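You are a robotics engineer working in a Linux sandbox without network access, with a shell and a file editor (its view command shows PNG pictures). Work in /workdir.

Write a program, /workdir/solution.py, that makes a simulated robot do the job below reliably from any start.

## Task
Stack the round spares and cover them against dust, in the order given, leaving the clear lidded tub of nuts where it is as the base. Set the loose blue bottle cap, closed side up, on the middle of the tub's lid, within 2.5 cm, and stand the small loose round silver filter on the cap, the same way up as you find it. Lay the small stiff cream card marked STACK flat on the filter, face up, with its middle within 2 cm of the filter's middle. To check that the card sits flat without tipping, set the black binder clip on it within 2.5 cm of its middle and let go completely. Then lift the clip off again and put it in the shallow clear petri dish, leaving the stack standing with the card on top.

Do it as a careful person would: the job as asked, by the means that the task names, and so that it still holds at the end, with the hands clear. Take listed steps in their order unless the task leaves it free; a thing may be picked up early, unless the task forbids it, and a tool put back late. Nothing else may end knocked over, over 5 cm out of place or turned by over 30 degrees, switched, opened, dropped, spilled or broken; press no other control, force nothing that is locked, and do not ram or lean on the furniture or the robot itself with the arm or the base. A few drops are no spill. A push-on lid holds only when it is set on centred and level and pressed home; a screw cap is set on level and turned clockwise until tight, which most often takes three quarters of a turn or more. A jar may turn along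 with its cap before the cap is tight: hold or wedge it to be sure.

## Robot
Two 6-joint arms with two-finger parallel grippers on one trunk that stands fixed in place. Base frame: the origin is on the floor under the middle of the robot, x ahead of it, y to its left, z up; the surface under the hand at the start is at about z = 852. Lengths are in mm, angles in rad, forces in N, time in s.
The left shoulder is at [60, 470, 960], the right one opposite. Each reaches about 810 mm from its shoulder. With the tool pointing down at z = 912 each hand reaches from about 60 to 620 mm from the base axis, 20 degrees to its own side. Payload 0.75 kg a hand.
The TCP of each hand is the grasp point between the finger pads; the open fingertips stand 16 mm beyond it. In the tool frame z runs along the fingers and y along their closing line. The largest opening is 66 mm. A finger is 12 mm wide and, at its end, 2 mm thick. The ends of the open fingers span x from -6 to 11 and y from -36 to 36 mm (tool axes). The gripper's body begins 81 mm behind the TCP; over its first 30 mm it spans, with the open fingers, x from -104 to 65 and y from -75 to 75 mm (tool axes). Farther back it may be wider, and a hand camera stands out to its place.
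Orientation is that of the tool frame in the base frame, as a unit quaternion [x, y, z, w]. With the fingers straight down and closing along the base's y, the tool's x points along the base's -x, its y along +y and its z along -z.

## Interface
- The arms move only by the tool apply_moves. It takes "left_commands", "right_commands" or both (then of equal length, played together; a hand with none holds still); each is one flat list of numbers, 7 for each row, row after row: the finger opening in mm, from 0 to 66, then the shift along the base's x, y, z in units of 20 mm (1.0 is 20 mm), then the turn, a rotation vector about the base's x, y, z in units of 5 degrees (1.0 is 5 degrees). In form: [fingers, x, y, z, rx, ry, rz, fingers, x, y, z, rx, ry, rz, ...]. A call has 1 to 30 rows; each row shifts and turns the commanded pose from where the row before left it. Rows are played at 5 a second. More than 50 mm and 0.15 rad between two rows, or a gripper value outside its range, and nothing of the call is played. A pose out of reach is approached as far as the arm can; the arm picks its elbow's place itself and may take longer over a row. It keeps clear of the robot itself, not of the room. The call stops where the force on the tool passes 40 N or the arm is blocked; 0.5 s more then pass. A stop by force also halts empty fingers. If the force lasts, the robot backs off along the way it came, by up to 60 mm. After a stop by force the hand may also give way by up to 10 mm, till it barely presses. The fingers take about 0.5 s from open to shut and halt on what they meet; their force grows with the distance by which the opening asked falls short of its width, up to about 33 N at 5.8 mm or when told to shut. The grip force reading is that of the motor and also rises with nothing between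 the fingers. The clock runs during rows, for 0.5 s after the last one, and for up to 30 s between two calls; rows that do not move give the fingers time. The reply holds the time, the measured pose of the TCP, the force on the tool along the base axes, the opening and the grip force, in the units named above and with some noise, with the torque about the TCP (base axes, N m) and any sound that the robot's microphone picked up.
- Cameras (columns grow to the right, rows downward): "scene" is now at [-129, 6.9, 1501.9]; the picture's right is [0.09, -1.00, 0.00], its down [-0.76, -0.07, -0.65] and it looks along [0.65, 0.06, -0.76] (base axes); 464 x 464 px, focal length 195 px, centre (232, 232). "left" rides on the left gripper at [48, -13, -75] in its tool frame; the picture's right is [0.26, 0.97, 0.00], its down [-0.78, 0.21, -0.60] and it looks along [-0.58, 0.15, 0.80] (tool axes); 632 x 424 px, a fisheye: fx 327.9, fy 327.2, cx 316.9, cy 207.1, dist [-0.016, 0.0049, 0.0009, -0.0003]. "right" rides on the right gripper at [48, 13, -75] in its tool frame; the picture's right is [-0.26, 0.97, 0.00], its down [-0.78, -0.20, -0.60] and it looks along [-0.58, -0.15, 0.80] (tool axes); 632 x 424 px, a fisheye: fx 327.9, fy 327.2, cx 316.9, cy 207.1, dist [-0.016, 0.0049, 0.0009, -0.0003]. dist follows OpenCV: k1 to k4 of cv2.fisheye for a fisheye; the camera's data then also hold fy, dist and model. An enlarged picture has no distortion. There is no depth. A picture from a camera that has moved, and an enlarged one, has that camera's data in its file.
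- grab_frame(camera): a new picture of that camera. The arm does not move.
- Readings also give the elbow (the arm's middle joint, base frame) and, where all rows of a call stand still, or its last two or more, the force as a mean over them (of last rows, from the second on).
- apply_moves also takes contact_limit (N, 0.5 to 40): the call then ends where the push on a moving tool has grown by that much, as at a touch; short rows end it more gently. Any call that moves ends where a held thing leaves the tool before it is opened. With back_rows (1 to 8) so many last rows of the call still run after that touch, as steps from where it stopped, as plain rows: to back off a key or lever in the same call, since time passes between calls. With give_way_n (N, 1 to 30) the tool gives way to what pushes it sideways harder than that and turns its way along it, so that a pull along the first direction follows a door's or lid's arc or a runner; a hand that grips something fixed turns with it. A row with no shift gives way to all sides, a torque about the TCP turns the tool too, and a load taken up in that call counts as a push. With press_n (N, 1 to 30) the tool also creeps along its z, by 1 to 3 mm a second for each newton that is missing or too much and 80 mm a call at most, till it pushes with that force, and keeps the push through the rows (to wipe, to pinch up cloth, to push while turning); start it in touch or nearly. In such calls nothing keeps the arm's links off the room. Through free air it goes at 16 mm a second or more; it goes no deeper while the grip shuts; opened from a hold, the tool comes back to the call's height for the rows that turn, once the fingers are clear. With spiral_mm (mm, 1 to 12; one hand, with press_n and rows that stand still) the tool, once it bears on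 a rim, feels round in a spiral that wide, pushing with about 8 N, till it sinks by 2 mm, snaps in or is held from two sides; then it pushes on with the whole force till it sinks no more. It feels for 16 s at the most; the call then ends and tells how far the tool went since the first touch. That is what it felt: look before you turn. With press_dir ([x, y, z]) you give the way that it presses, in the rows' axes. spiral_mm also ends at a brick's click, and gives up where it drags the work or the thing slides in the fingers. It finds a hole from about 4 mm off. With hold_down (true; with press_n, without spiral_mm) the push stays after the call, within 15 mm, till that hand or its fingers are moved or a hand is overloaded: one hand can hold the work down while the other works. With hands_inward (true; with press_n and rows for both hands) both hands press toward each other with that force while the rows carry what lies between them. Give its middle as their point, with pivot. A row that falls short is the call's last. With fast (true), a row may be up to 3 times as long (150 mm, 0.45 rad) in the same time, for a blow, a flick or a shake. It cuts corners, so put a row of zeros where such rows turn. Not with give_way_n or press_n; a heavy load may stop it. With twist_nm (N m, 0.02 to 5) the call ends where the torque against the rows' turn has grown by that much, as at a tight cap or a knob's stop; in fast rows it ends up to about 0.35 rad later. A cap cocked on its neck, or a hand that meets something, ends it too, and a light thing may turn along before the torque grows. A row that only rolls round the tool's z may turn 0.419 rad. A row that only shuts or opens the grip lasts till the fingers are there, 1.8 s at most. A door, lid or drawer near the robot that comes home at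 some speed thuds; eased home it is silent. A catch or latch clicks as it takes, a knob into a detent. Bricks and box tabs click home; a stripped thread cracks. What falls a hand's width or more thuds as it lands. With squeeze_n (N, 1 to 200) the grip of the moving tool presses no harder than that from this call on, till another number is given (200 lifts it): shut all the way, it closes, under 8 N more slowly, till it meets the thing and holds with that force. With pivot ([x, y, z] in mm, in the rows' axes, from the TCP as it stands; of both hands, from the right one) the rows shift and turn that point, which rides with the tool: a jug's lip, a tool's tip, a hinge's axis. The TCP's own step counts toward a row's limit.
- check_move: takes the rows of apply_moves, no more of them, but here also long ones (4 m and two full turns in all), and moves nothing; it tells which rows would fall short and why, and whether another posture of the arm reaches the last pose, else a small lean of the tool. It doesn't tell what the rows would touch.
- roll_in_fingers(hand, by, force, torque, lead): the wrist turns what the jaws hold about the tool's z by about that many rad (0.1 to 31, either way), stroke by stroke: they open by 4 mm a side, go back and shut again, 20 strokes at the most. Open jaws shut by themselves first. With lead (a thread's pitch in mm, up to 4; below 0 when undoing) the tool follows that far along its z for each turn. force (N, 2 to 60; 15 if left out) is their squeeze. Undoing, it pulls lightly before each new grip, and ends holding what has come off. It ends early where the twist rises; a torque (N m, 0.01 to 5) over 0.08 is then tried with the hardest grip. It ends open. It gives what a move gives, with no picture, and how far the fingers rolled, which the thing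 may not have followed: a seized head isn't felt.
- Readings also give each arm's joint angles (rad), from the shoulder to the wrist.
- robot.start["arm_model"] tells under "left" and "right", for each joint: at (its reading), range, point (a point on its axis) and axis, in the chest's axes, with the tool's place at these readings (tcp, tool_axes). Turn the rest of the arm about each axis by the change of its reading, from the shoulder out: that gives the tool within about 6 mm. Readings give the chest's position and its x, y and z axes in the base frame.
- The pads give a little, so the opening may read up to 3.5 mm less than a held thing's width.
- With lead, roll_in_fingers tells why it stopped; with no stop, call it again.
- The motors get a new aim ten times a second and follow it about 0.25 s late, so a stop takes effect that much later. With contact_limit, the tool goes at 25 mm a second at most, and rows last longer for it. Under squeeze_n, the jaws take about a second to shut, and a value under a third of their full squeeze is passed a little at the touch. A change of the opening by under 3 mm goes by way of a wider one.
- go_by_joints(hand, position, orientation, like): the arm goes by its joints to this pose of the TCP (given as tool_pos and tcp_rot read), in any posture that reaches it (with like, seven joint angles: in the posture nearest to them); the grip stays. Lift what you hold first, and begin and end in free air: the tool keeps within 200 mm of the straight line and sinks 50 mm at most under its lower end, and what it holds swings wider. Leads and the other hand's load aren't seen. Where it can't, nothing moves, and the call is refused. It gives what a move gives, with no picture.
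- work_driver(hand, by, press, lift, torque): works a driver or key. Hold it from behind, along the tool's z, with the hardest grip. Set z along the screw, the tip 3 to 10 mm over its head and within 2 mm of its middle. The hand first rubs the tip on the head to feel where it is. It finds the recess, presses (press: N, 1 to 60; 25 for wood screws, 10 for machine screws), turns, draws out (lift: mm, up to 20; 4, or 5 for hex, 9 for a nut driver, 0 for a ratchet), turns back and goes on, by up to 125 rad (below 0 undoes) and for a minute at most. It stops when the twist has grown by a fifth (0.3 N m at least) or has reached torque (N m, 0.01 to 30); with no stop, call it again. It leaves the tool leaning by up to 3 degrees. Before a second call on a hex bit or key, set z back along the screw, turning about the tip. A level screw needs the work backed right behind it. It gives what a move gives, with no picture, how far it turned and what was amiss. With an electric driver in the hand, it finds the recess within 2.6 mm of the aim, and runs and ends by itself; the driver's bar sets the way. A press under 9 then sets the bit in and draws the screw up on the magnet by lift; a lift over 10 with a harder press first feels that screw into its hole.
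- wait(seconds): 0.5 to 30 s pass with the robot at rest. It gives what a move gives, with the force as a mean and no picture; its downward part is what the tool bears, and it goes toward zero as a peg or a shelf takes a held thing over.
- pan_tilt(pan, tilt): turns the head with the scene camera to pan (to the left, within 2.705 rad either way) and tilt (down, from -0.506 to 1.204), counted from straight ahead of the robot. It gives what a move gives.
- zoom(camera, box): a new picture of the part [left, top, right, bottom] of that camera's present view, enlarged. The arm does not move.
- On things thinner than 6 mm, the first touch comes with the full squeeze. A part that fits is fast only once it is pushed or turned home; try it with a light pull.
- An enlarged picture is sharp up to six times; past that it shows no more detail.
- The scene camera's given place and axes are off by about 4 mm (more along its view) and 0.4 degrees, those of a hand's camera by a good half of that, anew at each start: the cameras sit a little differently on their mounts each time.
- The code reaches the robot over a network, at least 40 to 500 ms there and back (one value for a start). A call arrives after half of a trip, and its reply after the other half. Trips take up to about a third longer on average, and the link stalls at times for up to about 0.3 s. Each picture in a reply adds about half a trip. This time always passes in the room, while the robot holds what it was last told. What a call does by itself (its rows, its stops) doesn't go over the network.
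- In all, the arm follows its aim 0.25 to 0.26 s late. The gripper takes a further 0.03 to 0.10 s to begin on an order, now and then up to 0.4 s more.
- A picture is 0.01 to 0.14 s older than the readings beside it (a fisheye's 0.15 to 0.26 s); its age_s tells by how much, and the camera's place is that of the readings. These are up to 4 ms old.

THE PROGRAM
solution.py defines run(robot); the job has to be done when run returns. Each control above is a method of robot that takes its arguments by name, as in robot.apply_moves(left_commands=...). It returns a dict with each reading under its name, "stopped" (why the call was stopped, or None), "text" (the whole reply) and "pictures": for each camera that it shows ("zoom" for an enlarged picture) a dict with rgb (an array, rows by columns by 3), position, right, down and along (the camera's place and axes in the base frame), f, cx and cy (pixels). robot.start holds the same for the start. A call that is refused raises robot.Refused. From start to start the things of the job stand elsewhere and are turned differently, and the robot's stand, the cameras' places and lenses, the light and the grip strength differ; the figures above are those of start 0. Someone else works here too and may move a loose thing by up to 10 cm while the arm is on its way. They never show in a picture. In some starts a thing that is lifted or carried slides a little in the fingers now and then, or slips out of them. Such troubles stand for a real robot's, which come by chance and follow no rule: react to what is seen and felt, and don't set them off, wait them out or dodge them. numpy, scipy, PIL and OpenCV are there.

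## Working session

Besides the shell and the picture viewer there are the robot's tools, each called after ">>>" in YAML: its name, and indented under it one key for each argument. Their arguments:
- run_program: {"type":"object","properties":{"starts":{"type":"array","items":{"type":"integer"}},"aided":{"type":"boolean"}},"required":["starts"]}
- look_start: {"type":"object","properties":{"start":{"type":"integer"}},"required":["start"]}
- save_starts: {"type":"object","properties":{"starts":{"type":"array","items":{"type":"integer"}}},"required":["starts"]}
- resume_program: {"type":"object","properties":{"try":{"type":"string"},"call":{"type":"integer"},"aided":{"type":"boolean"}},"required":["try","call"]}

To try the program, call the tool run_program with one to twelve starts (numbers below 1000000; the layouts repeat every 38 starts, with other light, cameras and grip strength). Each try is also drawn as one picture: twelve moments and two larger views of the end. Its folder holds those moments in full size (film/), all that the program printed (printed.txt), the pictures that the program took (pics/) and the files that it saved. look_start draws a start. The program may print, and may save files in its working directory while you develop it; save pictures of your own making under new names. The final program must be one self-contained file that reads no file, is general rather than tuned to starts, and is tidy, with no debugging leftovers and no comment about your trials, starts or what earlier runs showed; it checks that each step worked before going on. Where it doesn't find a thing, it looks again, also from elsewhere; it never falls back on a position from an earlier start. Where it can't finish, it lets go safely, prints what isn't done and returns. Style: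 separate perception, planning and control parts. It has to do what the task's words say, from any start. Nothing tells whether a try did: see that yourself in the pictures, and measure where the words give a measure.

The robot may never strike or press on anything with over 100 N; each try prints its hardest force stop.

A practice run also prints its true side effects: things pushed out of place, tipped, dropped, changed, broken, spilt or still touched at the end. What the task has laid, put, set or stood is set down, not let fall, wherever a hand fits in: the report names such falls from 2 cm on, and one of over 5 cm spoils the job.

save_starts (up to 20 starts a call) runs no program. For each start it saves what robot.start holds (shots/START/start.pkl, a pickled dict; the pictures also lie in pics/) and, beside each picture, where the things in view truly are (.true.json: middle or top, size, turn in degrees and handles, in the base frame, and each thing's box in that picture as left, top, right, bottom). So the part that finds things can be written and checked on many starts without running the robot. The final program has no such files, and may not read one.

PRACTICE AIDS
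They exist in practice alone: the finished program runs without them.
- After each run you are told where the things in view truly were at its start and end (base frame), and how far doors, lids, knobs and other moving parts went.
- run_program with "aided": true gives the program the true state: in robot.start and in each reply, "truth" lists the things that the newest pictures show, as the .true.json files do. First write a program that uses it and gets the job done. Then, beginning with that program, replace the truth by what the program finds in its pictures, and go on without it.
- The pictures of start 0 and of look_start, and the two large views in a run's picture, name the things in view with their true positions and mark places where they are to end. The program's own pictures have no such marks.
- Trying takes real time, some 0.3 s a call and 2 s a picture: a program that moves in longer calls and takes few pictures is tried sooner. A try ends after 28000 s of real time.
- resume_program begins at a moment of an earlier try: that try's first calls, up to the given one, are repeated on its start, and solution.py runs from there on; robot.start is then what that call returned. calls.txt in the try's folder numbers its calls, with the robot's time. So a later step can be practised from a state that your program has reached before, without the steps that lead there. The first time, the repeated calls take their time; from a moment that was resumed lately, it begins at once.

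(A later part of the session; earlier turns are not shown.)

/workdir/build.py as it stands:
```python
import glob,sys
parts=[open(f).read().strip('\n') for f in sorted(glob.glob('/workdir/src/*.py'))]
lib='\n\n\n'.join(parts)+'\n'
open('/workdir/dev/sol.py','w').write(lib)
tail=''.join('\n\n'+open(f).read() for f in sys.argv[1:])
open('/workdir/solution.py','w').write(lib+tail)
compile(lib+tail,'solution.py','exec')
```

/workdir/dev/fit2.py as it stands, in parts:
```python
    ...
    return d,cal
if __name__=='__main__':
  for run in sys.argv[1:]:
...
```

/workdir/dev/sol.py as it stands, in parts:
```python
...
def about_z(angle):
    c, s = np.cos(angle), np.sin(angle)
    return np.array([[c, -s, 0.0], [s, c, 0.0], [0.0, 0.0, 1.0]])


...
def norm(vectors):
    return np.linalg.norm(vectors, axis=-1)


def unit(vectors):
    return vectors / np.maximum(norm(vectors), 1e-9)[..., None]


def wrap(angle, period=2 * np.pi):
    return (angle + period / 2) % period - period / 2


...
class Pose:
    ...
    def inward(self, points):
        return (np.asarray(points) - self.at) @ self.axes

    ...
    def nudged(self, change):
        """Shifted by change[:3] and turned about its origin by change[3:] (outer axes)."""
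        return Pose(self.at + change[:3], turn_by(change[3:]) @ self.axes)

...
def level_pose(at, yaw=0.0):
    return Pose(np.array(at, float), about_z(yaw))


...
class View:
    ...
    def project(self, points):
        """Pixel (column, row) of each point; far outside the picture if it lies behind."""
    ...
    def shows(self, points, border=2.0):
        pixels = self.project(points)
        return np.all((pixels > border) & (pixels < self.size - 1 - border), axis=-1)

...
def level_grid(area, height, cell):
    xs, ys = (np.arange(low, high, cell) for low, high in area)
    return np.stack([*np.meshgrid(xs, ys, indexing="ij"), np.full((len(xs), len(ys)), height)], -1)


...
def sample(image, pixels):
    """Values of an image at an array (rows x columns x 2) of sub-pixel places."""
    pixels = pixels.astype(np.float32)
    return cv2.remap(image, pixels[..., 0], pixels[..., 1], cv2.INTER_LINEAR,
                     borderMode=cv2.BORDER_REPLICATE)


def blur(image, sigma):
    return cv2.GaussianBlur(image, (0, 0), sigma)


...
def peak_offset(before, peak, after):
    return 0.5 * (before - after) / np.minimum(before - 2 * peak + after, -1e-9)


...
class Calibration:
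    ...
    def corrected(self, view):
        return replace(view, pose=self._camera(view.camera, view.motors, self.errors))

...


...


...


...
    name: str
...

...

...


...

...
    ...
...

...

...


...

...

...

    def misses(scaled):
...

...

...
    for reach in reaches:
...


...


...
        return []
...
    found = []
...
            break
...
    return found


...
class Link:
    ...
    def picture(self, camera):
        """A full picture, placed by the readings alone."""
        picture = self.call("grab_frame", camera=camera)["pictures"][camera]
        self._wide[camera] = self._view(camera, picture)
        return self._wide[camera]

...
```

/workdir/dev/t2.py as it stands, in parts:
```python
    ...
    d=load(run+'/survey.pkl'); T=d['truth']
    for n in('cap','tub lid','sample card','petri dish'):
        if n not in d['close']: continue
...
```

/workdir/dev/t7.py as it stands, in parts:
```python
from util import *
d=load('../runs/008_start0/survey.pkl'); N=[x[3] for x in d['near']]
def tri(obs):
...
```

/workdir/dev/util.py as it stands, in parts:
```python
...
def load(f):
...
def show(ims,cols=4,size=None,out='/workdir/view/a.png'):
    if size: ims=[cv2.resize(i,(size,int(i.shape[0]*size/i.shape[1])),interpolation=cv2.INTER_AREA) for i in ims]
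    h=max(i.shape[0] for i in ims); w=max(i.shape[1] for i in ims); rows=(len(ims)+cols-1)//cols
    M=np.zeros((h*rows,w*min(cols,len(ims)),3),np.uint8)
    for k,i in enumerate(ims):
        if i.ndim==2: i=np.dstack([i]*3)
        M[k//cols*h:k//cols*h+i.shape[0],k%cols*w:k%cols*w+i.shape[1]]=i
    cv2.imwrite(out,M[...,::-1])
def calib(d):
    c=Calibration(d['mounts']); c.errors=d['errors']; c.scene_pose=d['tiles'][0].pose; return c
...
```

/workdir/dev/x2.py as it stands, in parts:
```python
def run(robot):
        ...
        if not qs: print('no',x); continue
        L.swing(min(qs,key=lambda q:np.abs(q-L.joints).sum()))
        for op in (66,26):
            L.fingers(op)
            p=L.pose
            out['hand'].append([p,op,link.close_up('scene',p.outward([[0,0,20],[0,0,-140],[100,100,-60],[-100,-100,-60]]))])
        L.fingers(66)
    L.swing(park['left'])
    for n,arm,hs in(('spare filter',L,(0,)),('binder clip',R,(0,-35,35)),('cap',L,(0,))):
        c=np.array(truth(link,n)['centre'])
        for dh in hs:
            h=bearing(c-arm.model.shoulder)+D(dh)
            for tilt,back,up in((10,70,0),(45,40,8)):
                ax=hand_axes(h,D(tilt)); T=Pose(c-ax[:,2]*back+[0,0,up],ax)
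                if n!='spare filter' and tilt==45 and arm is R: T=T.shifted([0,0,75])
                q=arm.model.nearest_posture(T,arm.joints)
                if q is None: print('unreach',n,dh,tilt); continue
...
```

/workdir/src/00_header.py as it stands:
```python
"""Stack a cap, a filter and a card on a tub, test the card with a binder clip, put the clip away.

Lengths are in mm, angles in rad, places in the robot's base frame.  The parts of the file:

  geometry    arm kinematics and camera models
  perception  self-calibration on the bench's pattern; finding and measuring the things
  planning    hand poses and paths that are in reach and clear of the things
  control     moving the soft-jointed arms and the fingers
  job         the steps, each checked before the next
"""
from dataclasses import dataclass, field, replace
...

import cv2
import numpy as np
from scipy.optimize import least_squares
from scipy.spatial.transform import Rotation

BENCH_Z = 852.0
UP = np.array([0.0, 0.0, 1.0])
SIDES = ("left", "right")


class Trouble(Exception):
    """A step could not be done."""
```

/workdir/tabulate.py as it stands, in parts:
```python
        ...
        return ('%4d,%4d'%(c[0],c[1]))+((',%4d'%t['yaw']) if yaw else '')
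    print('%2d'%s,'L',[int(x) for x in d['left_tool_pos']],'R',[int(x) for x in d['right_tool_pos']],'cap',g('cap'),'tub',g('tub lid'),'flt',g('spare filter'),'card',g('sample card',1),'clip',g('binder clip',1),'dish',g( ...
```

```bash
cd /workdir && cat > src/30_shapes.py <<'E'
# ======================================================================================
# Perception: the things' shapes, and how they are matched to pictures
# ======================================================================================
# An edge is a row of 13 numbers: a point, the edge's direction there, the outward normals
# of the two faces that meet in it, and 1 if it shows only where it is part of the outline.


def edge_rows(points, directions, face, other_face, outline_only=False):
    parts = np.broadcast_arrays(points, unit(directions), face, other_face)
    return np.column_stack([*parts, np.full(len(points), float(outline_only))])


def spokes(count, start=0.0):
    angles = (np.arange(count) + start) * 2 * np.pi / count
    return np.column_stack([np.cos(angles), np.sin(angles), np.zeros(count)])


def rim(radius, height, facing=0.0, count=48):
    """A level circle: the top (1) or bottom (-1) edge of a cylinder, or (0) one seen from all sides."""
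    outward = spokes(count)
    faces = (facing * UP, outward) if facing else (UP, -UP)
    return edge_rows(radius * outward + height * UP, np.cross(UP, outward), *faces)


def flank(radii, heights, count=5):
    """The two straight lines that bound a cylinder or cone in a picture."""
    direction = (radii[1] - radii[0]) * spokes(48) + (heights[1] - heights[0]) * UP
    return np.vstack([edge_rows(radii[0] * spokes(48) + heights[0] * UP + share * direction, direction,
                                spokes(48, -0.5), spokes(48, 0.5), True)
                      for share in (np.arange(count) + 0.5) / count])


def line(corners, step, faces=(UP, -UP)):
    rows = []
    for start, end in zip(np.array(corners[:-1], float), np.array(corners[1:], float)):
        count = max(1, round(norm(end - start) / step))
        shares = (np.arange(count)[:, None] + 0.5) / count
        rows.append(edge_rows(start + shares * (end - start), end - start, *np.array(faces, float)))
    return np.vstack(rows)


def mirrored(edges):
    return np.vstack([edges, edges * np.r_[[1.0, -1.0, 1.0] * 4, 1.0]])


def clip_edges():
    """The clip on its side: x runs from its mouth through its spine (the origin) to its handles."""
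    top, side, back = (-0.45, 0.0, 0.9), (0.0, 1.0, 0.0), (1.0, 0.0, 0.0)
    mouth, shoulder, heel = (-19.4, 12.7, 2.0), (0.0, 12.7, 11.3), (0.0, 12.7, 1.6)
    return mirrored(np.vstack([
        line([(-19.4, 0.0, 2.0), mouth, shoulder, (0.0, 0.0, 11.3)], 2.5),
        line([mouth, heel], 3.0, (side, side)),
        line([heel, shoulder], 3.0, (side, back)),
        line([(-14.6, 8.0, 6.4), (4.0, 5.0, 14.7), (19.2, 7.8, 22.2), (19.2, 0.0, 22.2)], 2.5, (top, back)),
        line([(6.0, 5.3, 2.2), (19.1, 7.7, 2.2), (19.1, 0.0, 2.2)], 3.0)]))


@dataclass(frozen=True, eq=False)
class Shape:
    """A thing as it stands: the origin is in the middle of its underside."""
    name: str
    radius: float
    height: float
    edges: np.ndarray
    colours: Callable
    symmetry: float = 0.0  # the turn after which it looks the same; 0 for round things
    detail: float = 0.25  # the finest edge detail that is worth looking at

    def bounds(self, margin=0.0):
        side = self.radius + margin
        return np.array([[x, y, z] for x in (-side, side) for y in (-side, side) for z in (0.0, self.height)])

    def seen(self, eyes):
        """Which edges face each eye (given in the thing's frame)."""
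        points, facing = self.edges[:, :3], []
        for normals in (self.edges[:, 6:9], self.edges[:, 9:12]):
            facing.append(eyes @ normals.T > (points * normals).sum(1))
        return np.where(self.edges[:, 12] > 0, facing[0] ^ facing[1], facing[0] | facing[1])


# Colour tests: the log colours on the thing and round it, both relative to the bench.
def is_blue(on, _):
    return (on[..., 2] - on[..., 1] > 0.2) & (on[..., 1] > on[..., 0])


def is_pale(on, _):
    return (on.mean(-1) > 0.45) & (np.ptp(on, axis=-1) < 0.4)


def is_pale_spot(on, around):
    return is_pale(on, around) & (on.mean(-1) - around.mean(-1) > 0.35)


def is_dark(on, around):
    return (on.mean(-1) < 0.8) & (around.mean(-1) < 0.8) & (np.ptp(on, axis=-1) < 0.3)


CARD_CORNERS = np.array([[63.5, 38.0, 0.0], [-63.5, 38.0, 0.0], [-63.5, -38.0, 0.0], [63.5, -38.0, 0.0]])
TUB = Shape("tub", 60.5, 122.0, np.vstack([rim(60.5, 122.0, 1, 72), flank((48.0, 57.0), (0.0, 108.0), 10),
                                           rim(48.0, 0.0, -1)]), is_pale, detail=0.5)
CAP = Shape("cap", 23.5, 26.0, np.vstack([rim(23.3, 25.7, 1), flank((23.5, 23.5), (0.0, 25.0)),
                                          rim(23.5, 0.0, -1)]), is_blue)
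FILTER = Shape("filter", 18.5, 22.0, np.vstack([rim(18.4, 12.5, 1), flank((18.5, 18.5), (4.5, 12.5), 3),
                                                rim(18.4, 4.5, -1)]), is_pale_spot)
CARD = Shape("card", 74.0, 0.4, line([*CARD_CORNERS, CARD_CORNERS[0]], 4.0), is_pale, np.pi)
CLIP = Shape("clip", 23.0, 23.0, clip_edges(), is_dark, 2 * np.pi, detail=0.5)
DISH = Shape("dish", 44.0, 14.0, np.vstack([rim(43.5, 14.0, 0, 64), rim(43.5, 1.0)]), is_dark, detail=0.7)


class EdgeImage:
    """The direction and strength of a picture's edges, at the scale that suits one thing."""

    def __init__(self, view, shape, place, hidden=None):
        self.view, self.shape = view, shape
        self.scale = view.focal[0] / norm(place - view.pose.at)
        self.grain = max(0.8, shape.detail * self.scale)
        image = blur(view.rgb.astype(np.float32), 0.7 * self.grain)
        across, down = (cv2.Sobel(image, cv2.CV_32F, *order) for order in ((1, 0), (0, 1)))
        tensor = blur(np.dstack([(across ** 2 - down ** 2).sum(-1), 2 * (across * down).sum(-1),
                                 (across ** 2 + down ** 2).sum(-1)]), self.grain)
        self.tensor = tensor / (6.0 * np.median(tensor[..., 2]) + 1.0)
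        self.visible = np.ones(image.shape[:2], np.uint8) if hidden is None else (~hidden).astype(np.uint8)
        self.visible[:2] = self.visible[-2:] = self.visible[:, :2] = self.visible[:, -2:] = 0

    def agreement(self, axes, places, tolerance):
        """For each place, how much of the shape's edges the picture bears out, and how much it shows."""
        spread = max(0.5, 0.6 * tolerance * self.scale)
        directions = blur(self.tensor[..., :2] / (self.tensor[..., 2:] + 1.0), spread)
        edges, total, count = self.shape.edges, [], []
        for part in np.array_split(places, len(places) // 4000 + 1):
            seen = self.shape.seen((self.view.pose.at - part) @ axes)
            used = seen.any(0)
            pixels, normals = self._laid(part[:, None] + edges[used, :3] @ axes.T, edges[used, 3:6] @ axes.T)
            seen = seen[:, used] & (sample(self.visible, pixels) > 0)
            total.append((self._along(sample(directions, pixels), normals) * seen).sum(1))
            count.append(seen.sum(1))
        return np.concatenate(total), np.concatenate(count)

    def trace(self, pose, reach):
        """The thing's points in view, the nearest fitting edge for each, its normal and a weight."""
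        edges = self.shape.edges[self.shape.seen(pose.inward(self.view.pose.at))]
        pixels, normals = self._laid(pose.outward(edges[:, :3]), edges[:, 3:6] @ pose.axes.T)
        shown = sample(self.visible, pixels[None])[0] > 0
        edges, pixels, normals = edges[shown], pixels[shown], normals[shown]
        if not shown.any():
            return edges[:, :3], pixels, normals, np.zeros(0)
        steps = np.linspace(-1.0, 1.0, 31)
        reach = max(reach * self.scale, 2.5 * self.grain)
        spots = pixels[:, None] + reach * steps[:, None] * normals[:, None]
        strength = np.sqrt(np.maximum(self._along(sample(self.tensor, spots), normals[:, None]), 0.0))
        peaks = (strength[:, 1:-1] >= strength[:, :-2]) & (strength[:, 1:-1] >= strength[:, 2:])
        merit = peaks * np.sqrt(strength[:, 1:-1]) * np.exp(-1.5 * steps[1:-1] ** 2)
        best, rows = merit.argmax(1) + 1, np.arange(len(edges))
        before, peak, after = (strength[rows, best + k] for k in (-1, 0, 1))
        offsets = reach * (steps[best] + np.clip(peak_offset(before, peak, after), -0.5, 0.5) / 15.0)
        weights = (merit.max(1) > 0) * peak ** 2 / (peak ** 2 + 1.0)
        return edges[:, :3], pixels + offsets[:, None] * normals, normals, weights

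    def _laid(self, points, directions):
        pixels = self.view.project(points)
        along = unit(self.view.project(points + 0.5 * directions) - pixels)
        return pixels, along[..., ::-1] * [1.0, -1.0]

    @staticmethod
    def _along(tensor, normals):
        across, down = normals[..., 0], normals[..., 1]
        return tensor[..., 0] * (across ** 2 - down ** 2) + tensor[..., 1] * 2 * across * down


def best_of(images, turns, places, tolerance):
    """Score every pairing of a turn and a place in all pictures together."""
    sums = np.array([[image.agreement(axes, places, tolerance) for image in images] for axes in turns]).sum(1)
    return sums[:, 0] / (sums[:, 1] + 25.0)


def fit_edges(images, start, spread, reaches=(3.0, 2.0, 1.0, 0.5)):
    """The pose near `start` that fits the pictures' edges, and the share of edges that it explains.

    `spread` is how far each of the six coordinates may be off; 0 fixes it."""
    spread = np.array(spread, float)
    free = spread > 0

    def pose_for(scaled):
        change = np.zeros(6)
        change[free] = scaled * spread[free]
        return start.nudged(change)

    def misses(scaled):
        pose = pose_for(scaled)
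        return np.concatenate([((image.view.project(pose.outward(points)) - found) * normals).sum(1) / image.grain
                               for image, (points, found, normals, _) in zip(images, traces)])

    def costs(scaled):
        miss = misses(scaled)
        return np.r_[np.sign(miss) * np.sqrt(weights * np.log1p(miss ** 2)), scaled]

    scaled = np.zeros(free.sum())
    for reach in reaches:
        traces = [image.trace(pose_for(scaled), reach) for image in images]
        weights = np.concatenate([trace[3] for trace in traces])
        scaled = least_squares(costs, scaled, method="lm", xtol=1e-4, ftol=1e-4).x
    return pose_for(scaled), (weights * (np.abs(misses(scaled)) < 1.3)).sum() / (len(weights) + 10.0)


def colour_fits(view, shape, places):
    """At which places the picture's colours would suit the thing."""
    image = np.log(view.rgb.astype(np.float32) + 4.0)
    shade = image.mean(-1)
    bench = np.median(image[np.abs(shade - np.percentile(shade, 25)) < 0.15], axis=0)
    scale = view.focal[0] / np.median(norm(places - view.pose.at))
    image = blur(image - bench, max(1.0, 2.0 * scale))
    middle = places + min(shape.height, shape.edges[:, 2].max()) * UP
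    parts = [np.concatenate([np.median(sample(image, view.project(part[:, None] + radius * spokes(5))), axis=1)
                             for part in np.array_split(middle, len(middle) // 20000 + 1)])
             for radius in (0.45 * shape.radius, 1.5 * shape.radius + 5.0)]
    return shape.colours(*parts) & view.shows(middle, 0.5 * shape.radius * scale)


def candidates(view, shape, places, step, hidden=None, count=3):
    """The likeliest poses, well apart, of a thing that stands at one of these places."""
    places = places[view.shows(places + shape.height * UP)]
    places = places[colour_fits(view, shape, places)] if len(places) else places
    if not len(places):
        return []
    image = EdgeImage(view, shape, np.median(places, axis=0), hidden)
    if shape.symmetry > np.pi:
        busy = blur(image.tensor[..., 2] / (image.tensor[..., 2] + 1.0), 7.0 * image.scale)
        busy = np.concatenate([sample(busy, view.project(part + 8.0 * UP)[None])[0]
                               for part in np.array_split(places, len(places) // 20000 + 1)])
        places = places[np.argsort(-busy)[:max(400, (busy > 0.35).sum())]]
    yaws = np.arange(0.0, max(shape.symmetry, 0.01), 1.5 * step / shape.radius)
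    scores = best_of([image], [about_z(yaw) for yaw in yaws], places, step)
    found = []
    for _ in range(count):
        turn, place = np.unravel_index(scores.argmax(), scores.shape)
        if scores[turn, place] < 0.05:
            break
        pose, quality = fit_edges([image], level_pose(places[place], yaws[turn]),
                                  [5.0, 5.0, 0.0, 0.0, 0.0, 0.2 * (shape.symmetry > 0)])
        found.append((quality, pose))
        scores[:, norm(places - places[place]) < 0.7 * shape.radius] = 0.0
    return found
E
sed -i 's/^from dataclasses import dataclass, field, replace$/from dataclasses import dataclass, field, replace\nfrom typing import Callable/' src/00_header.py
python3 build.py && cat > dev/t9.py <<'E'
from util import *
NAMES={'tub':'tub lid','cap':'cap','filter':'spare filter','card':'sample card','clip':'binder clip','dish':'weighing dish'}
SH={s.name:s for s in(TUB,CAP,FILTER,CARD,CLIP,DISH)}
def true_pose(T,n):
    t=T[NAMES[n]]; c=t.get('centre') or t['top']
    return level_pose([c[0],c[1],918 if n=='card' else 852],np.radians(t['yaw']-90*(n=='clip')))
def edges_of(v,s,p): return p.outward(s.edges[s.seen(p.inward(v.pose.at)),:3])
def crop(v,s,p,size=300,dots=True,text=None,gamma=.8,m=1.25):
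    u=v.project(p.outward(s.bounds())); c=(u.min(0)+u.max(0))/2; h=(u.max(0)-u.min(0)).max()/2*m; k=size/(2*h)
    im=cv2.warpAffine(v.rgb,np.array([[k,0,size/2-k*c[0]],[0,k,size/2-k*c[1]]]),(size,size),flags=cv2.INTER_CUBIC)
    im=(255*(im/255.)**gamma).astype(np.uint8)
    if dots:
        for q in (v.project(edges_of(v,s,p))-c)*k+size/2: cv2.circle(im,(int(q[0]*16),int(q[1]*16)),10,(255,0,0),-1,cv2.LINE_AA,4)
    if text: cv2.putText(im,text,(3,14),0,.45,(255,255,0),1,cv2.LINE_AA)
    return im
if __name__=='__main__':
  n=sys.argv[1]; s=SH[n]; ims=[]
  for run in sorted(glob.glob('../runs/009_start*')):
    d=load(run+'/survey.pkl'); cal=calib(d); tp=true_pose(d['truth'],n); t0=time.time(); F=[]
    step={'tub':5,'card':5,'dish':3}.get(n,2.5)
    G=level_grid(((220,780),(-400,520)),tp.at[2],step).reshape(-1,3)
    for v in d['tiles']:
        v=cal.corrected(v); F+=[(q,p,v) for q,p in candidates(v,s,G,step)]
    F.sort(key=lambda f:-f[0]); good=[f for f in F if norm(f[1].at-tp.at)<12]; bad=[f for f in F if norm(f[1].at-tp.at)>=12]
    print(run[-7:],'t %.1f'%(time.time()-t0),'true',[('%.2f'%q,(p.at-tp.at)[:2].round(1).tolist(),int(np.degrees(wrap(p.yaw-tp.yaw,s.symmetry))) if s.symmetry else '') for q,p,v in good[:2]],'false',[('%.2f'%q,p.at[:2].round().tolist()) for q,p,v in bad[:2]])
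    for L in(good,bad):
        ims.append(crop(L[0][2],s,L[0][1],250,text='%s %.2f'%(run[-7:],L[0][0])) if L else np.zeros((250,250,3),np.uint8))
  show(ims,6)
E
cd dev && for n in cap filter tub; do echo $n; python3 t9.py $n; cp ../view/a.png ../view/$n.png; done
```

```text
cap
_start1 t 0.5 true [('0.85', [-0.3, -1.0], '')] false [('0.33', [370.0, -245.0]), ('0.31', [573.0, 192.0])]
start10 t 0.4 true [('0.84', [7.3, -0.2], ''), ('0.83', [7.4, -0.3], '')] false [('0.38', [532.0, 240.0]), ('0.32', [532.0, 240.0])]
_start2 t 0.5 true [('0.87', [-1.4, 1.7], ''), ('0.86', [-1.4, 1.6], '')] false [('0.39', [694.0, -256.0]), ('0.34', [368.0, -322.0])]
start21 t 0.5 true [('0.85', [0.7, -1.9], ''), ('0.85', [0.6, -1.8], '')] false [('0.39', [371.0, -193.0]), ('0.35', [371.0, -276.0])]
start25 t 0.4 true [('0.69', [2.1, -1.8], ''), ('0.50', [2.0, -1.8], '')] false [('0.31', [679.0, -263.0]), ('0.27', [390.0, -253.0])]
start27 t 0.4 true [('0.88', [1.8, -0.0], ''), ('0.87', [1.8, 0.0], '')] false [('0.37', [390.0, -232.0]), ('0.36', [369.0, -322.0])]
start35 t 0.4 true [('0.85', [3.9, -3.1], '')] false [('0.34', [529.0, 190.0]), ('0.28', [632.0, -312.0])]
_start4 t 0.5 true [('0.88', [5.4, -4.6], ''), ('0.84', [5.4, -4.5], '')] false [('0.34', [626.0, 284.0]), ('0.32', [626.0, 284.0])]
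start53 t 0.4 true [('0.85', [0.3, 6.0], ''), ('0.85', [0.2, 6.1], '')] false [('0.37', [372.0, -319.0]), ('0.32', [573.0, 246.0])]
_start6 t 0.4 true [('0.87', [-5.0, -4.5], '')] false [('0.36', [422.0, -331.0]), ('0.32', [616.0, 188.0])]
_start7 t 0.4 true [('0.84', [1.0, -3.4], '')] false [('0.30', [622.0, 189.0]), ('0.28', [428.0, -329.0])]
_start9 t 0.4 true [('0.87', [-6.4, -3.4], ''), ('0.79', [-6.5, -3.1], '')] false [('0.33', [615.0, 237.0]), ('0.29', [420.0, -276.0])]
filter
_start1 t 0.7 true [('0.82', [1.7, -0.0], ''), ('0.81', [1.7, 0.0], '')] false [('0.37', [491.0, -231.0]), ('0.37', [561.0, 485.0])]
start10 t 0.5 true [('0.86', [8.9, 0.0], ''), ('0.86', [8.9, 0.0], '')] false [('0.39', [781.0, 497.0]), ('0.37', [549.0, -182.0])]
_start2 t 0.7 true [('0.86', [1.3, 3.1], ''), ('0.86', [1.3, 3.1], '')] false [('0.37', [591.0, -178.0]), ('0.37', [702.0, -8.0])]
start21 t 0.6 true [('0.85', [2.5, -1.1], ''), ('0.84', [2.4, -1.0], '')] false [('0.35', [593.0, -182.0]), ('0.35', [593.0, -182.0])]
start25 t 0.6 true [('0.87', [4.5, -0.7], ''), ('0.85', [4.5, -0.7], '')] false [('0.33', [706.0, -12.0]), ('0.31', [593.0, -182.0])]
start27 t 0.6 true [('0.85', [3.7, 0.9], ''), ('0.84', [3.7, 0.9], '')] false [('0.41', [386.0, -286.0]), ('0.38', [593.0, -182.0])]
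start35 t 0.5 true [('0.84', [6.2, -2.1], ''), ('0.83', [6.2, -2.1], '')] false [('0.39', [776.0, 500.0]), ('0.37', [777.0, 430.0])]
_start4 t 0.7 true [('0.86', [7.5, -2.0], ''), ('0.84', [7.5, -1.9], '')] false [('0.39', [429.0, -141.0]), ('0.35', [645.0, -138.0])]
start53 t 0.6 true [('0.85', [2.1, 6.8], ''), ('0.85', [2.1, 6.8], '')] false [('0.35', [706.0, -3.0]), ('0.33', [595.0, -175.0])]
_start6 t 0.6 true [('0.82', [-3.3, -1.8], ''), ('0.78', [-3.2, -1.9], '')] false [('0.38', [428.0, -341.0]), ('0.37', [747.0, -65.0])]
_start7 t 0.6 true [('0.85', [3.8, -1.6], ''), ('0.85', [3.8, -1.7], '')] false [('0.37', [752.0, -63.0]), ('0.31', [617.0, 485.0])]
_start9 t 0.6 true [('0.85', [-4.0, -2.1], ''), ('0.25', [8.5, 2.3], '')] false [('0.43', [427.0, -286.0]), ('0.32', [416.0, -189.0])]
tub
_start1 t 0.5 true [('0.72', [-1.6, -1.0], ''), ('0.72', [-1.6, -1.1], '')] false [('0.24', [635.0, 391.0]), ('0.22', [410.0, -249.0])]
start10 t 0.4 true [('0.70', [5.9, -1.1], '')] false [('0.24', [600.0, 441.0]), ('0.21', [323.0, -190.0])]
_start2 t 0.5 true [('0.74', [-2.0, 2.0], ''), ('0.70', [-1.9, 1.8], '')] false [('0.24', [516.0, -115.0]), ('0.21', [634.0, 439.0])]
start21 t 0.4 true [('0.70', [-1.4, -2.0], ''), ('0.64', [-1.5, -1.8], '')] false [('0.25', [306.0, -195.0]), ('0.24', [370.0, -190.0])]
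start25 t 0.4 true [('0.75', [0.4, -1.8], '')] false [('0.22', [638.0, 438.0]), ('0.20', [518.0, -120.0])]
start27 t 0.4 true [('0.67', [0.3, -0.5], ''), ('0.65', [0.0, -0.6], '')] false [('0.22', [638.0, 438.0]), ('0.21', [395.0, -220.0])]
start35 t 0.4 true [('0.72', [1.8, -3.0], '')] false [('0.22', [331.0, -235.0]), ('0.21', [609.0, 456.0])]
_start4 t 0.5 true [('0.74', [3.8, -5.2], '')] false [('0.27', [561.0, -103.0]), ('0.26', [352.0, -160.0])]
start53 t 0.4 true [('0.68', [-1.1, 6.3], ''), ('0.58', [-1.3, 6.4], '')] false [('0.23', [401.0, -150.0]), ('0.21', [371.0, -182.0])]
_start6 t 0.4 true [('0.72', [-7.3, -4.9], ''), ('0.69', [-7.3, -5.0], '')] false [('0.21', [402.0, -235.0]), ('0.21', [450.0, -248.0])]
_start7 t 0.4 true [('0.72', [-1.5, -3.5], ''), ('0.65', [-1.7, -3.4], '')] false [('0.20', [557.0, -96.0]), ('0.20', [416.0, -236.0])]
_start9 t 0.4 true [('0.72', [-9.5, -3.1], ''), ('0.65', [-9.7, -2.8], '')] false [('0.22', [548.0, -120.0]), ('0.21', [430.0, -189.0])]
```

```bash
cd /workdir/dev && for n in card dish clip; do echo $n; python3 t9.py $n; cp ../view/a.png ../view/$n.png; done
```

```text
card
_start1 t 4.0 true [('0.74', [1.3, -1.6], 0), ('0.73', [1.1, -1.6], 0)] false [('0.72', [439.0, -257.0]), ('0.66', [614.0, -165.0])]
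start10 t 2.9 true [('0.75', [5.9, -1.2], 0)] false [('0.58', [517.0, -120.0]), ('0.57', [544.0, 504.0])]
_start2 t 4.0 true [('0.75', [-0.4, 2.1], 0), ('0.74', [-0.7, 2.1], 0)] false [('0.68', [554.0, -117.0]), ('0.57', [554.0, -130.0])]
start21 t 3.6 true [('0.78', [0.9, -1.9], 0), ('0.76', [1.0, -1.9], 0)] false [('0.56', [614.0, -58.0]), ('0.54', [421.0, -255.0])]
start25 t 3.3 true [('0.76', [1.3, -1.3], 0), ('0.69', [1.3, -1.3], 0)] false [('0.63', [556.0, -121.0]), ('0.53', [421.0, -265.0])]
start27 t 3.5 true [('0.70', [1.1, -0.4], 0)] false [('0.68', [439.0, -205.0]), ('0.61', [556.0, -57.0])]
start35 t 2.8 true [('0.75', [3.8, -1.8], 0)] false [('0.69', [514.0, -166.0]), ('0.66', [514.0, -103.0])]
_start4 t 4.1 true [('0.81', [4.2, -5.4], 0), ('0.74', [4.3, -5.4], 0)] false [('0.75', [663.0, -80.0]), ('0.67', [474.0, -269.0])]
start53 t 3.5 true [('0.74', [3.0, 5.5], 0), ('0.59', [2.1, 5.5], 0)] false [('0.57', [557.0, -50.0]), ('0.52', [615.0, -50.0])]
_start6 t 4.0 true [('0.76', [-7.6, -4.3], 0)] false [('0.69', [593.0, -169.0]), ('0.66', [462.0, -286.0])]
_start7 t 4.0 true [] false [('0.67', [598.0, -167.0]), ('0.67', [393.0, -258.0])]
_start9 t 3.9 true [('0.74', [-9.0, -1.6], 0)] false [('0.65', [591.0, -59.0]), ('0.60', [591.0, -121.0])]
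dish
_start1 t 1.8 true [('0.53', [-0.0, -1.4], ''), ('0.50', [0.3, -1.3], '')] false [('0.26', [758.0, 468.0]), ('0.23', [756.0, 520.0])]
start10 t 1.4 true [('0.54', [6.0, -0.1], '')] false [('0.26', [720.0, 520.0]), ('0.25', [571.0, -36.0])]
_start2 t 1.5 true [('0.50', [-0.6, 1.9], ''), ('0.47', [-0.4, 2.2], '')] false [('0.28', [758.0, 510.0]), ('0.27', [713.0, -32.0])]
start21 t 1.5 true [('0.50', [0.7, -2.6], ''), ('0.49', [1.0, -2.7], '')] false [('0.25', [771.0, 464.0]), ('0.24', [632.0, -242.0])]
start25 t 1.3 true [('0.59', [1.7, -1.4], ''), ('0.58', [1.7, -1.5], '')] false [('0.28', [547.0, -141.0]), ('0.26', [773.0, 463.0])]
start27 t 1.5 true [('0.65', [1.5, -0.9], ''), ('0.63', [1.3, -1.0], '')] false [('0.25', [774.0, 466.0]), ('0.25', [755.0, 519.0])]
start35 t 1.2 true [('0.60', [4.0, -2.3], '')] false [('0.24', [711.0, 466.0]), ('0.22', [451.0, -90.0])]
_start4 t 1.6 true [('0.50', [3.3, -4.5], ''), ('0.49', [3.1, -4.4], '')] false [('0.28', [770.0, 9.0]), ('0.27', [597.0, 6.0])]
start53 t 1.5 true [('0.53', [1.7, 5.5], '')] false [('0.28', [548.0, -133.0]), ('0.25', [768.0, 472.0])]
_start6 t 1.4 true [('0.54', [-5.7, -4.6], ''), ('0.53', [-5.8, -4.7], '')] false [('0.22', [571.0, -197.0]), ('0.21', [757.0, -216.0])]
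_start7 t 1.4 true [('0.39', [0.2, -3.0], ''), ('0.38', [0.6, -3.5], '')] false [('0.23', [679.0, -293.0]), ('0.22', [220.0, -77.0])]
_start9 t 1.4 true [('0.62', [-7.4, -2.7], ''), ('0.52', [-7.4, -2.7], '')] false [('0.23', [586.0, -140.0]), ('0.20', [246.0, -40.0])]
clip
_start1 t 8.9 true [('0.60', [0.7, -2.4], 2), ('0.59', [0.6, -2.2], 2)] false [('0.36', [586.0, -309.0]), ('0.31', [237.0, -51.0])]
start10 t 6.6 true [('0.63', [6.1, -0.9], -1), ('0.59', [6.1, -0.8], -1)] false [('0.38', [542.0, -260.0]), ('0.38', [539.0, -281.0])]
_start2 t 9.4 true [('0.75', [-1.3, 3.0], 0), ('0.75', [-1.6, 2.9], 0)] false [('0.46', [582.0, -253.0]), ('0.36', [732.0, 498.0])]
start21 t 8.3 true [] false [('0.34', [720.0, -73.0]), ('0.34', [587.0, -256.0])]
start25 t 7.7 true [('0.54', [1.1, -2.4], 1)] false [('0.50', [585.0, -262.0]), ('0.37', [580.0, -279.0])]
start27 t 9.1 true [('0.60', [2.1, -0.6], -1)] false [('0.36', [720.0, -57.0]), ('0.36', [585.0, -261.0])]
start35 t 7.4 true [('0.71', [3.7, -2.7], -1), ('0.69', [3.3, -2.7], -1)] false [('0.41', [771.0, 265.0]), ('0.39', [538.0, -309.0])]
_start4 t 11.6 true [('0.59', [6.2, -6.1], 0)] false [('0.43', [639.0, -211.0]), ('0.39', [772.0, 6.0])]
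start53 t 7.8 true [('0.54', [3.2, 5.8], 0), ('0.53', [3.1, 5.9], 0)] false [('0.46', [587.0, -251.0]), ('0.35', [239.0, -3.0])]
_start6 t 9.0 true [('0.61', [-8.0, -4.1], 1), ('0.60', [-8.0, -4.1], 1)] false [('0.43', [629.0, -314.0]), ('0.36', [526.0, -146.0])]
_start7 t 5.5 true [] false [('0.32', [633.0, -311.0]), ('0.29', [768.0, -124.0])]
_start9 t 7.6 true [('0.58', [-7.5, -2.7], 0), ('0.56', [-7.5, -2.6], -1)] false [('0.48', [624.0, -258.0]), ('0.41', [777.0, 104.0])]
```

View /workdir/view/clip.png

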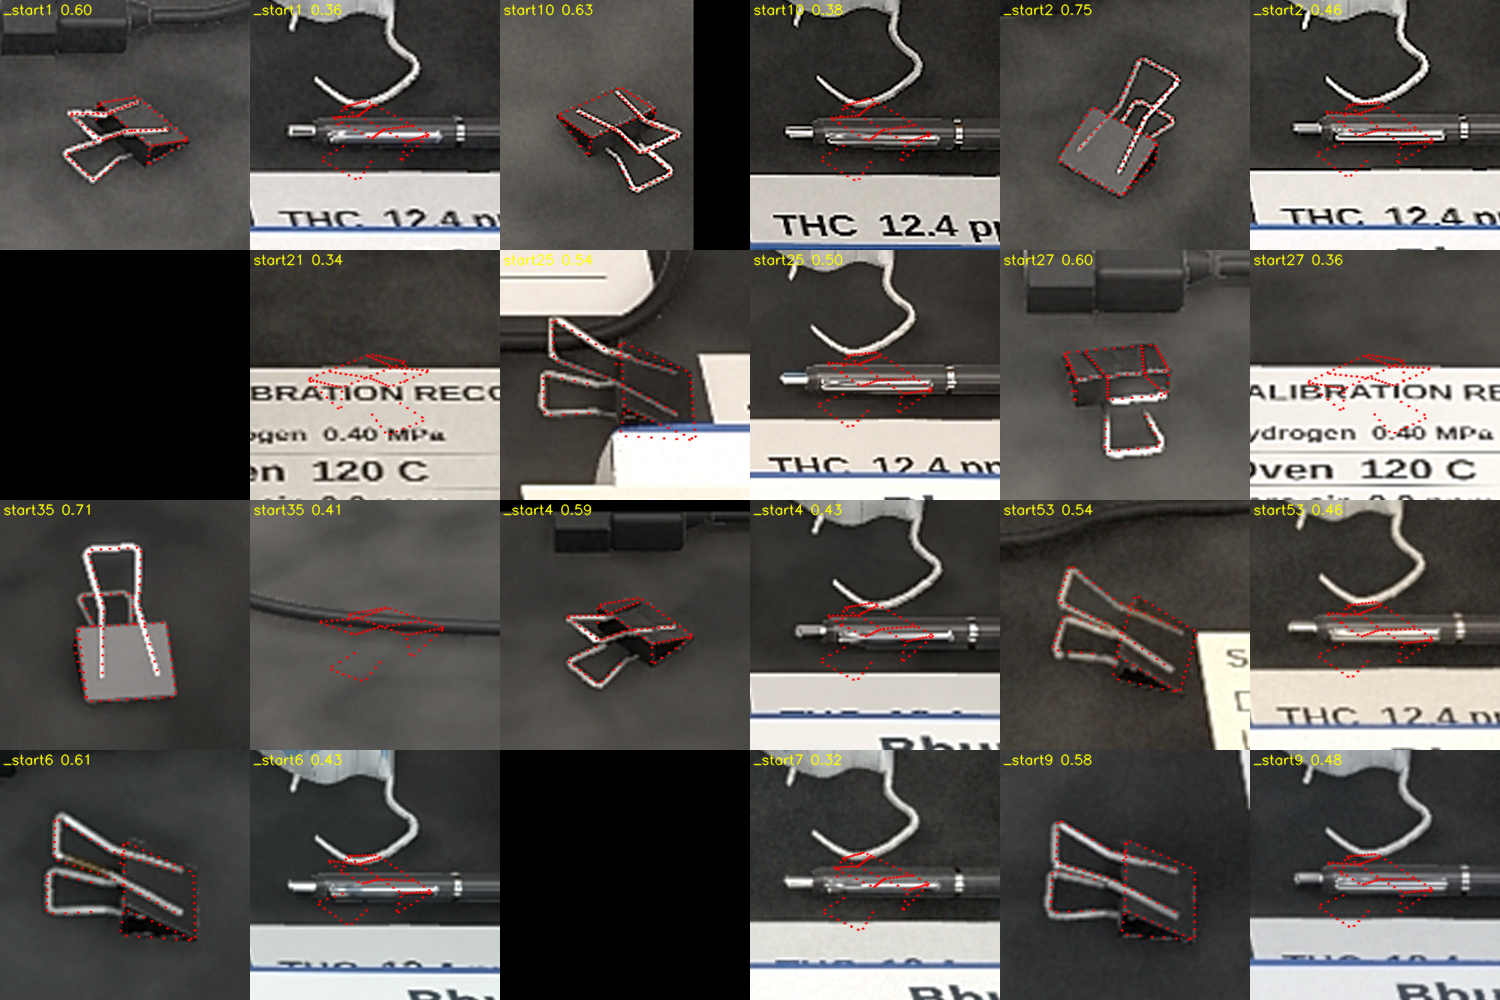

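```bash
cd /workdir/dev && cat > t10.py <<'E'
from t9 import *
ims=[]
for run in sorted(glob.glob('../runs/009_start*'))+['../runs/007_start37']:
    d=load(run+'/survey.pkl')
    if len(d['errors'])<37: e=d['errors']; d['errors']=np.r_[e[:12],0,0,0,e[12:24],0,0,0,e[24:]]
    cal=calib(d); tp=true_pose(d['truth'],'card')
    V=[cal.corrected(v) for v in d['tiles']]; V=[v for v in V if v.shows(tp.outward(CARD_CORNERS)).sum()>=3]
    o=[]
    for v in V[:2]:
        def col(P): return np.median(sample(v.rgb,v.project(P)[None])[0],0).astype(int)
        rg=np.random.default_rng(0).uniform(-1,1,(60,3))
        o+=[col(tp.at+rg*[30,50,0]),col(tp.at+[0,-115,0]+rg*[40,30,0]),'|']
    print(run[-7:],*o)
    v=V[0]; f=v.rgb.astype(np.float32); c=np.clip((np.minimum(f[...,0],f[...,1])-f[...,2])*5+60,0,255).astype(np.uint8)
    ims+=[crop(v,CARD,tp,250,False,run[-7:],1,1.5),crop(replace(v,rgb=np.dstack([c]*3)),CARD,tp,250,False,None,1,1.5)]
show(ims[:24],6)
E
python3 t10.py
```

```text
_start1 [243 236 226] [250 245 242] | [234 227 216] [246 241 238] |
start10 [218 211 191] [230 223 213] |
_start2 [247 241 227] [252 247 243] | [248 241 227] [251 246 242] |
start21 [222 212 191] [228 220 209] | [218 207 186] [223 215 202] |
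start25 [255 244 223] [255 253 241] | [254 241 220] [255 252 239] |
start27 [254 254 242] [254 255 254] | [254 254 240] [254 254 255] |
start35Traceback (most recent call last):
  File "/workdir/dev/t10.py", line 14, in <module>
    v=V[0]; f=v.rgb.astype(np.float32); c=np.clip((np.minimum(f[...,0],f[...,1])-f[...,2])*5+60,0,255).astype(np.uint8)
      ~^^^
IndexError: list index out of range
```

View /workdir/view/a.png

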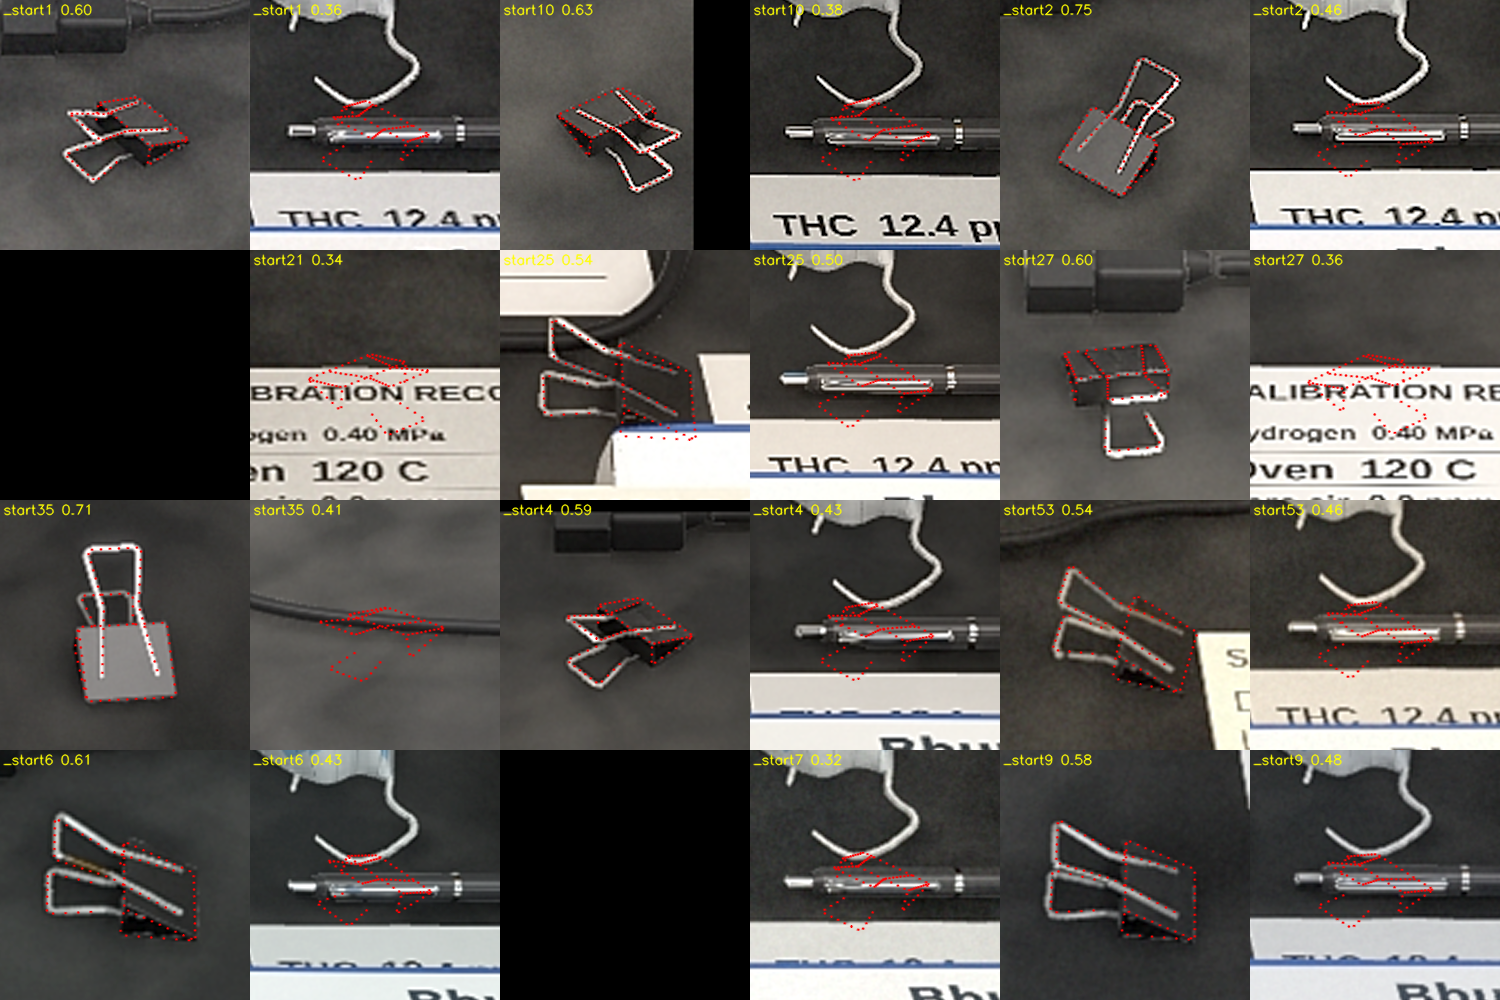

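```bash
cd /workdir/dev && sed -i 's/V=\[v for v in V if v.shows(tp.outward(CARD_CORNERS)).sum()>=3\]/V=sorted(V,key=lambda v:norm(v.project(tp.at)-232))[:1]/' t10.py && python3 t10.py
```

```text
_start1 [234 227 216] [246 241 238] |
start10 [218 211 191] [230 223 213] |
_start2 [248 241 227] [251 246 242] |
start21 [218 207 186] [223 215 202] |
start25 [254 241 220] [255 252 239] |
start27 [254 254 240] [254 254 255] |
start35 [225 220 205] [220 215 202] |
_start4 [225 217 199] [241 238 229] |
start53 [254 244 213] [253 253 235] |
_start6 [212 218 205] [228 237 234] |
_start7 [233 231 214] [250 249 242] |
_start9 [213 213 209] [221 222 225] |
start37 [254 254 243] [254 254 238] |
```

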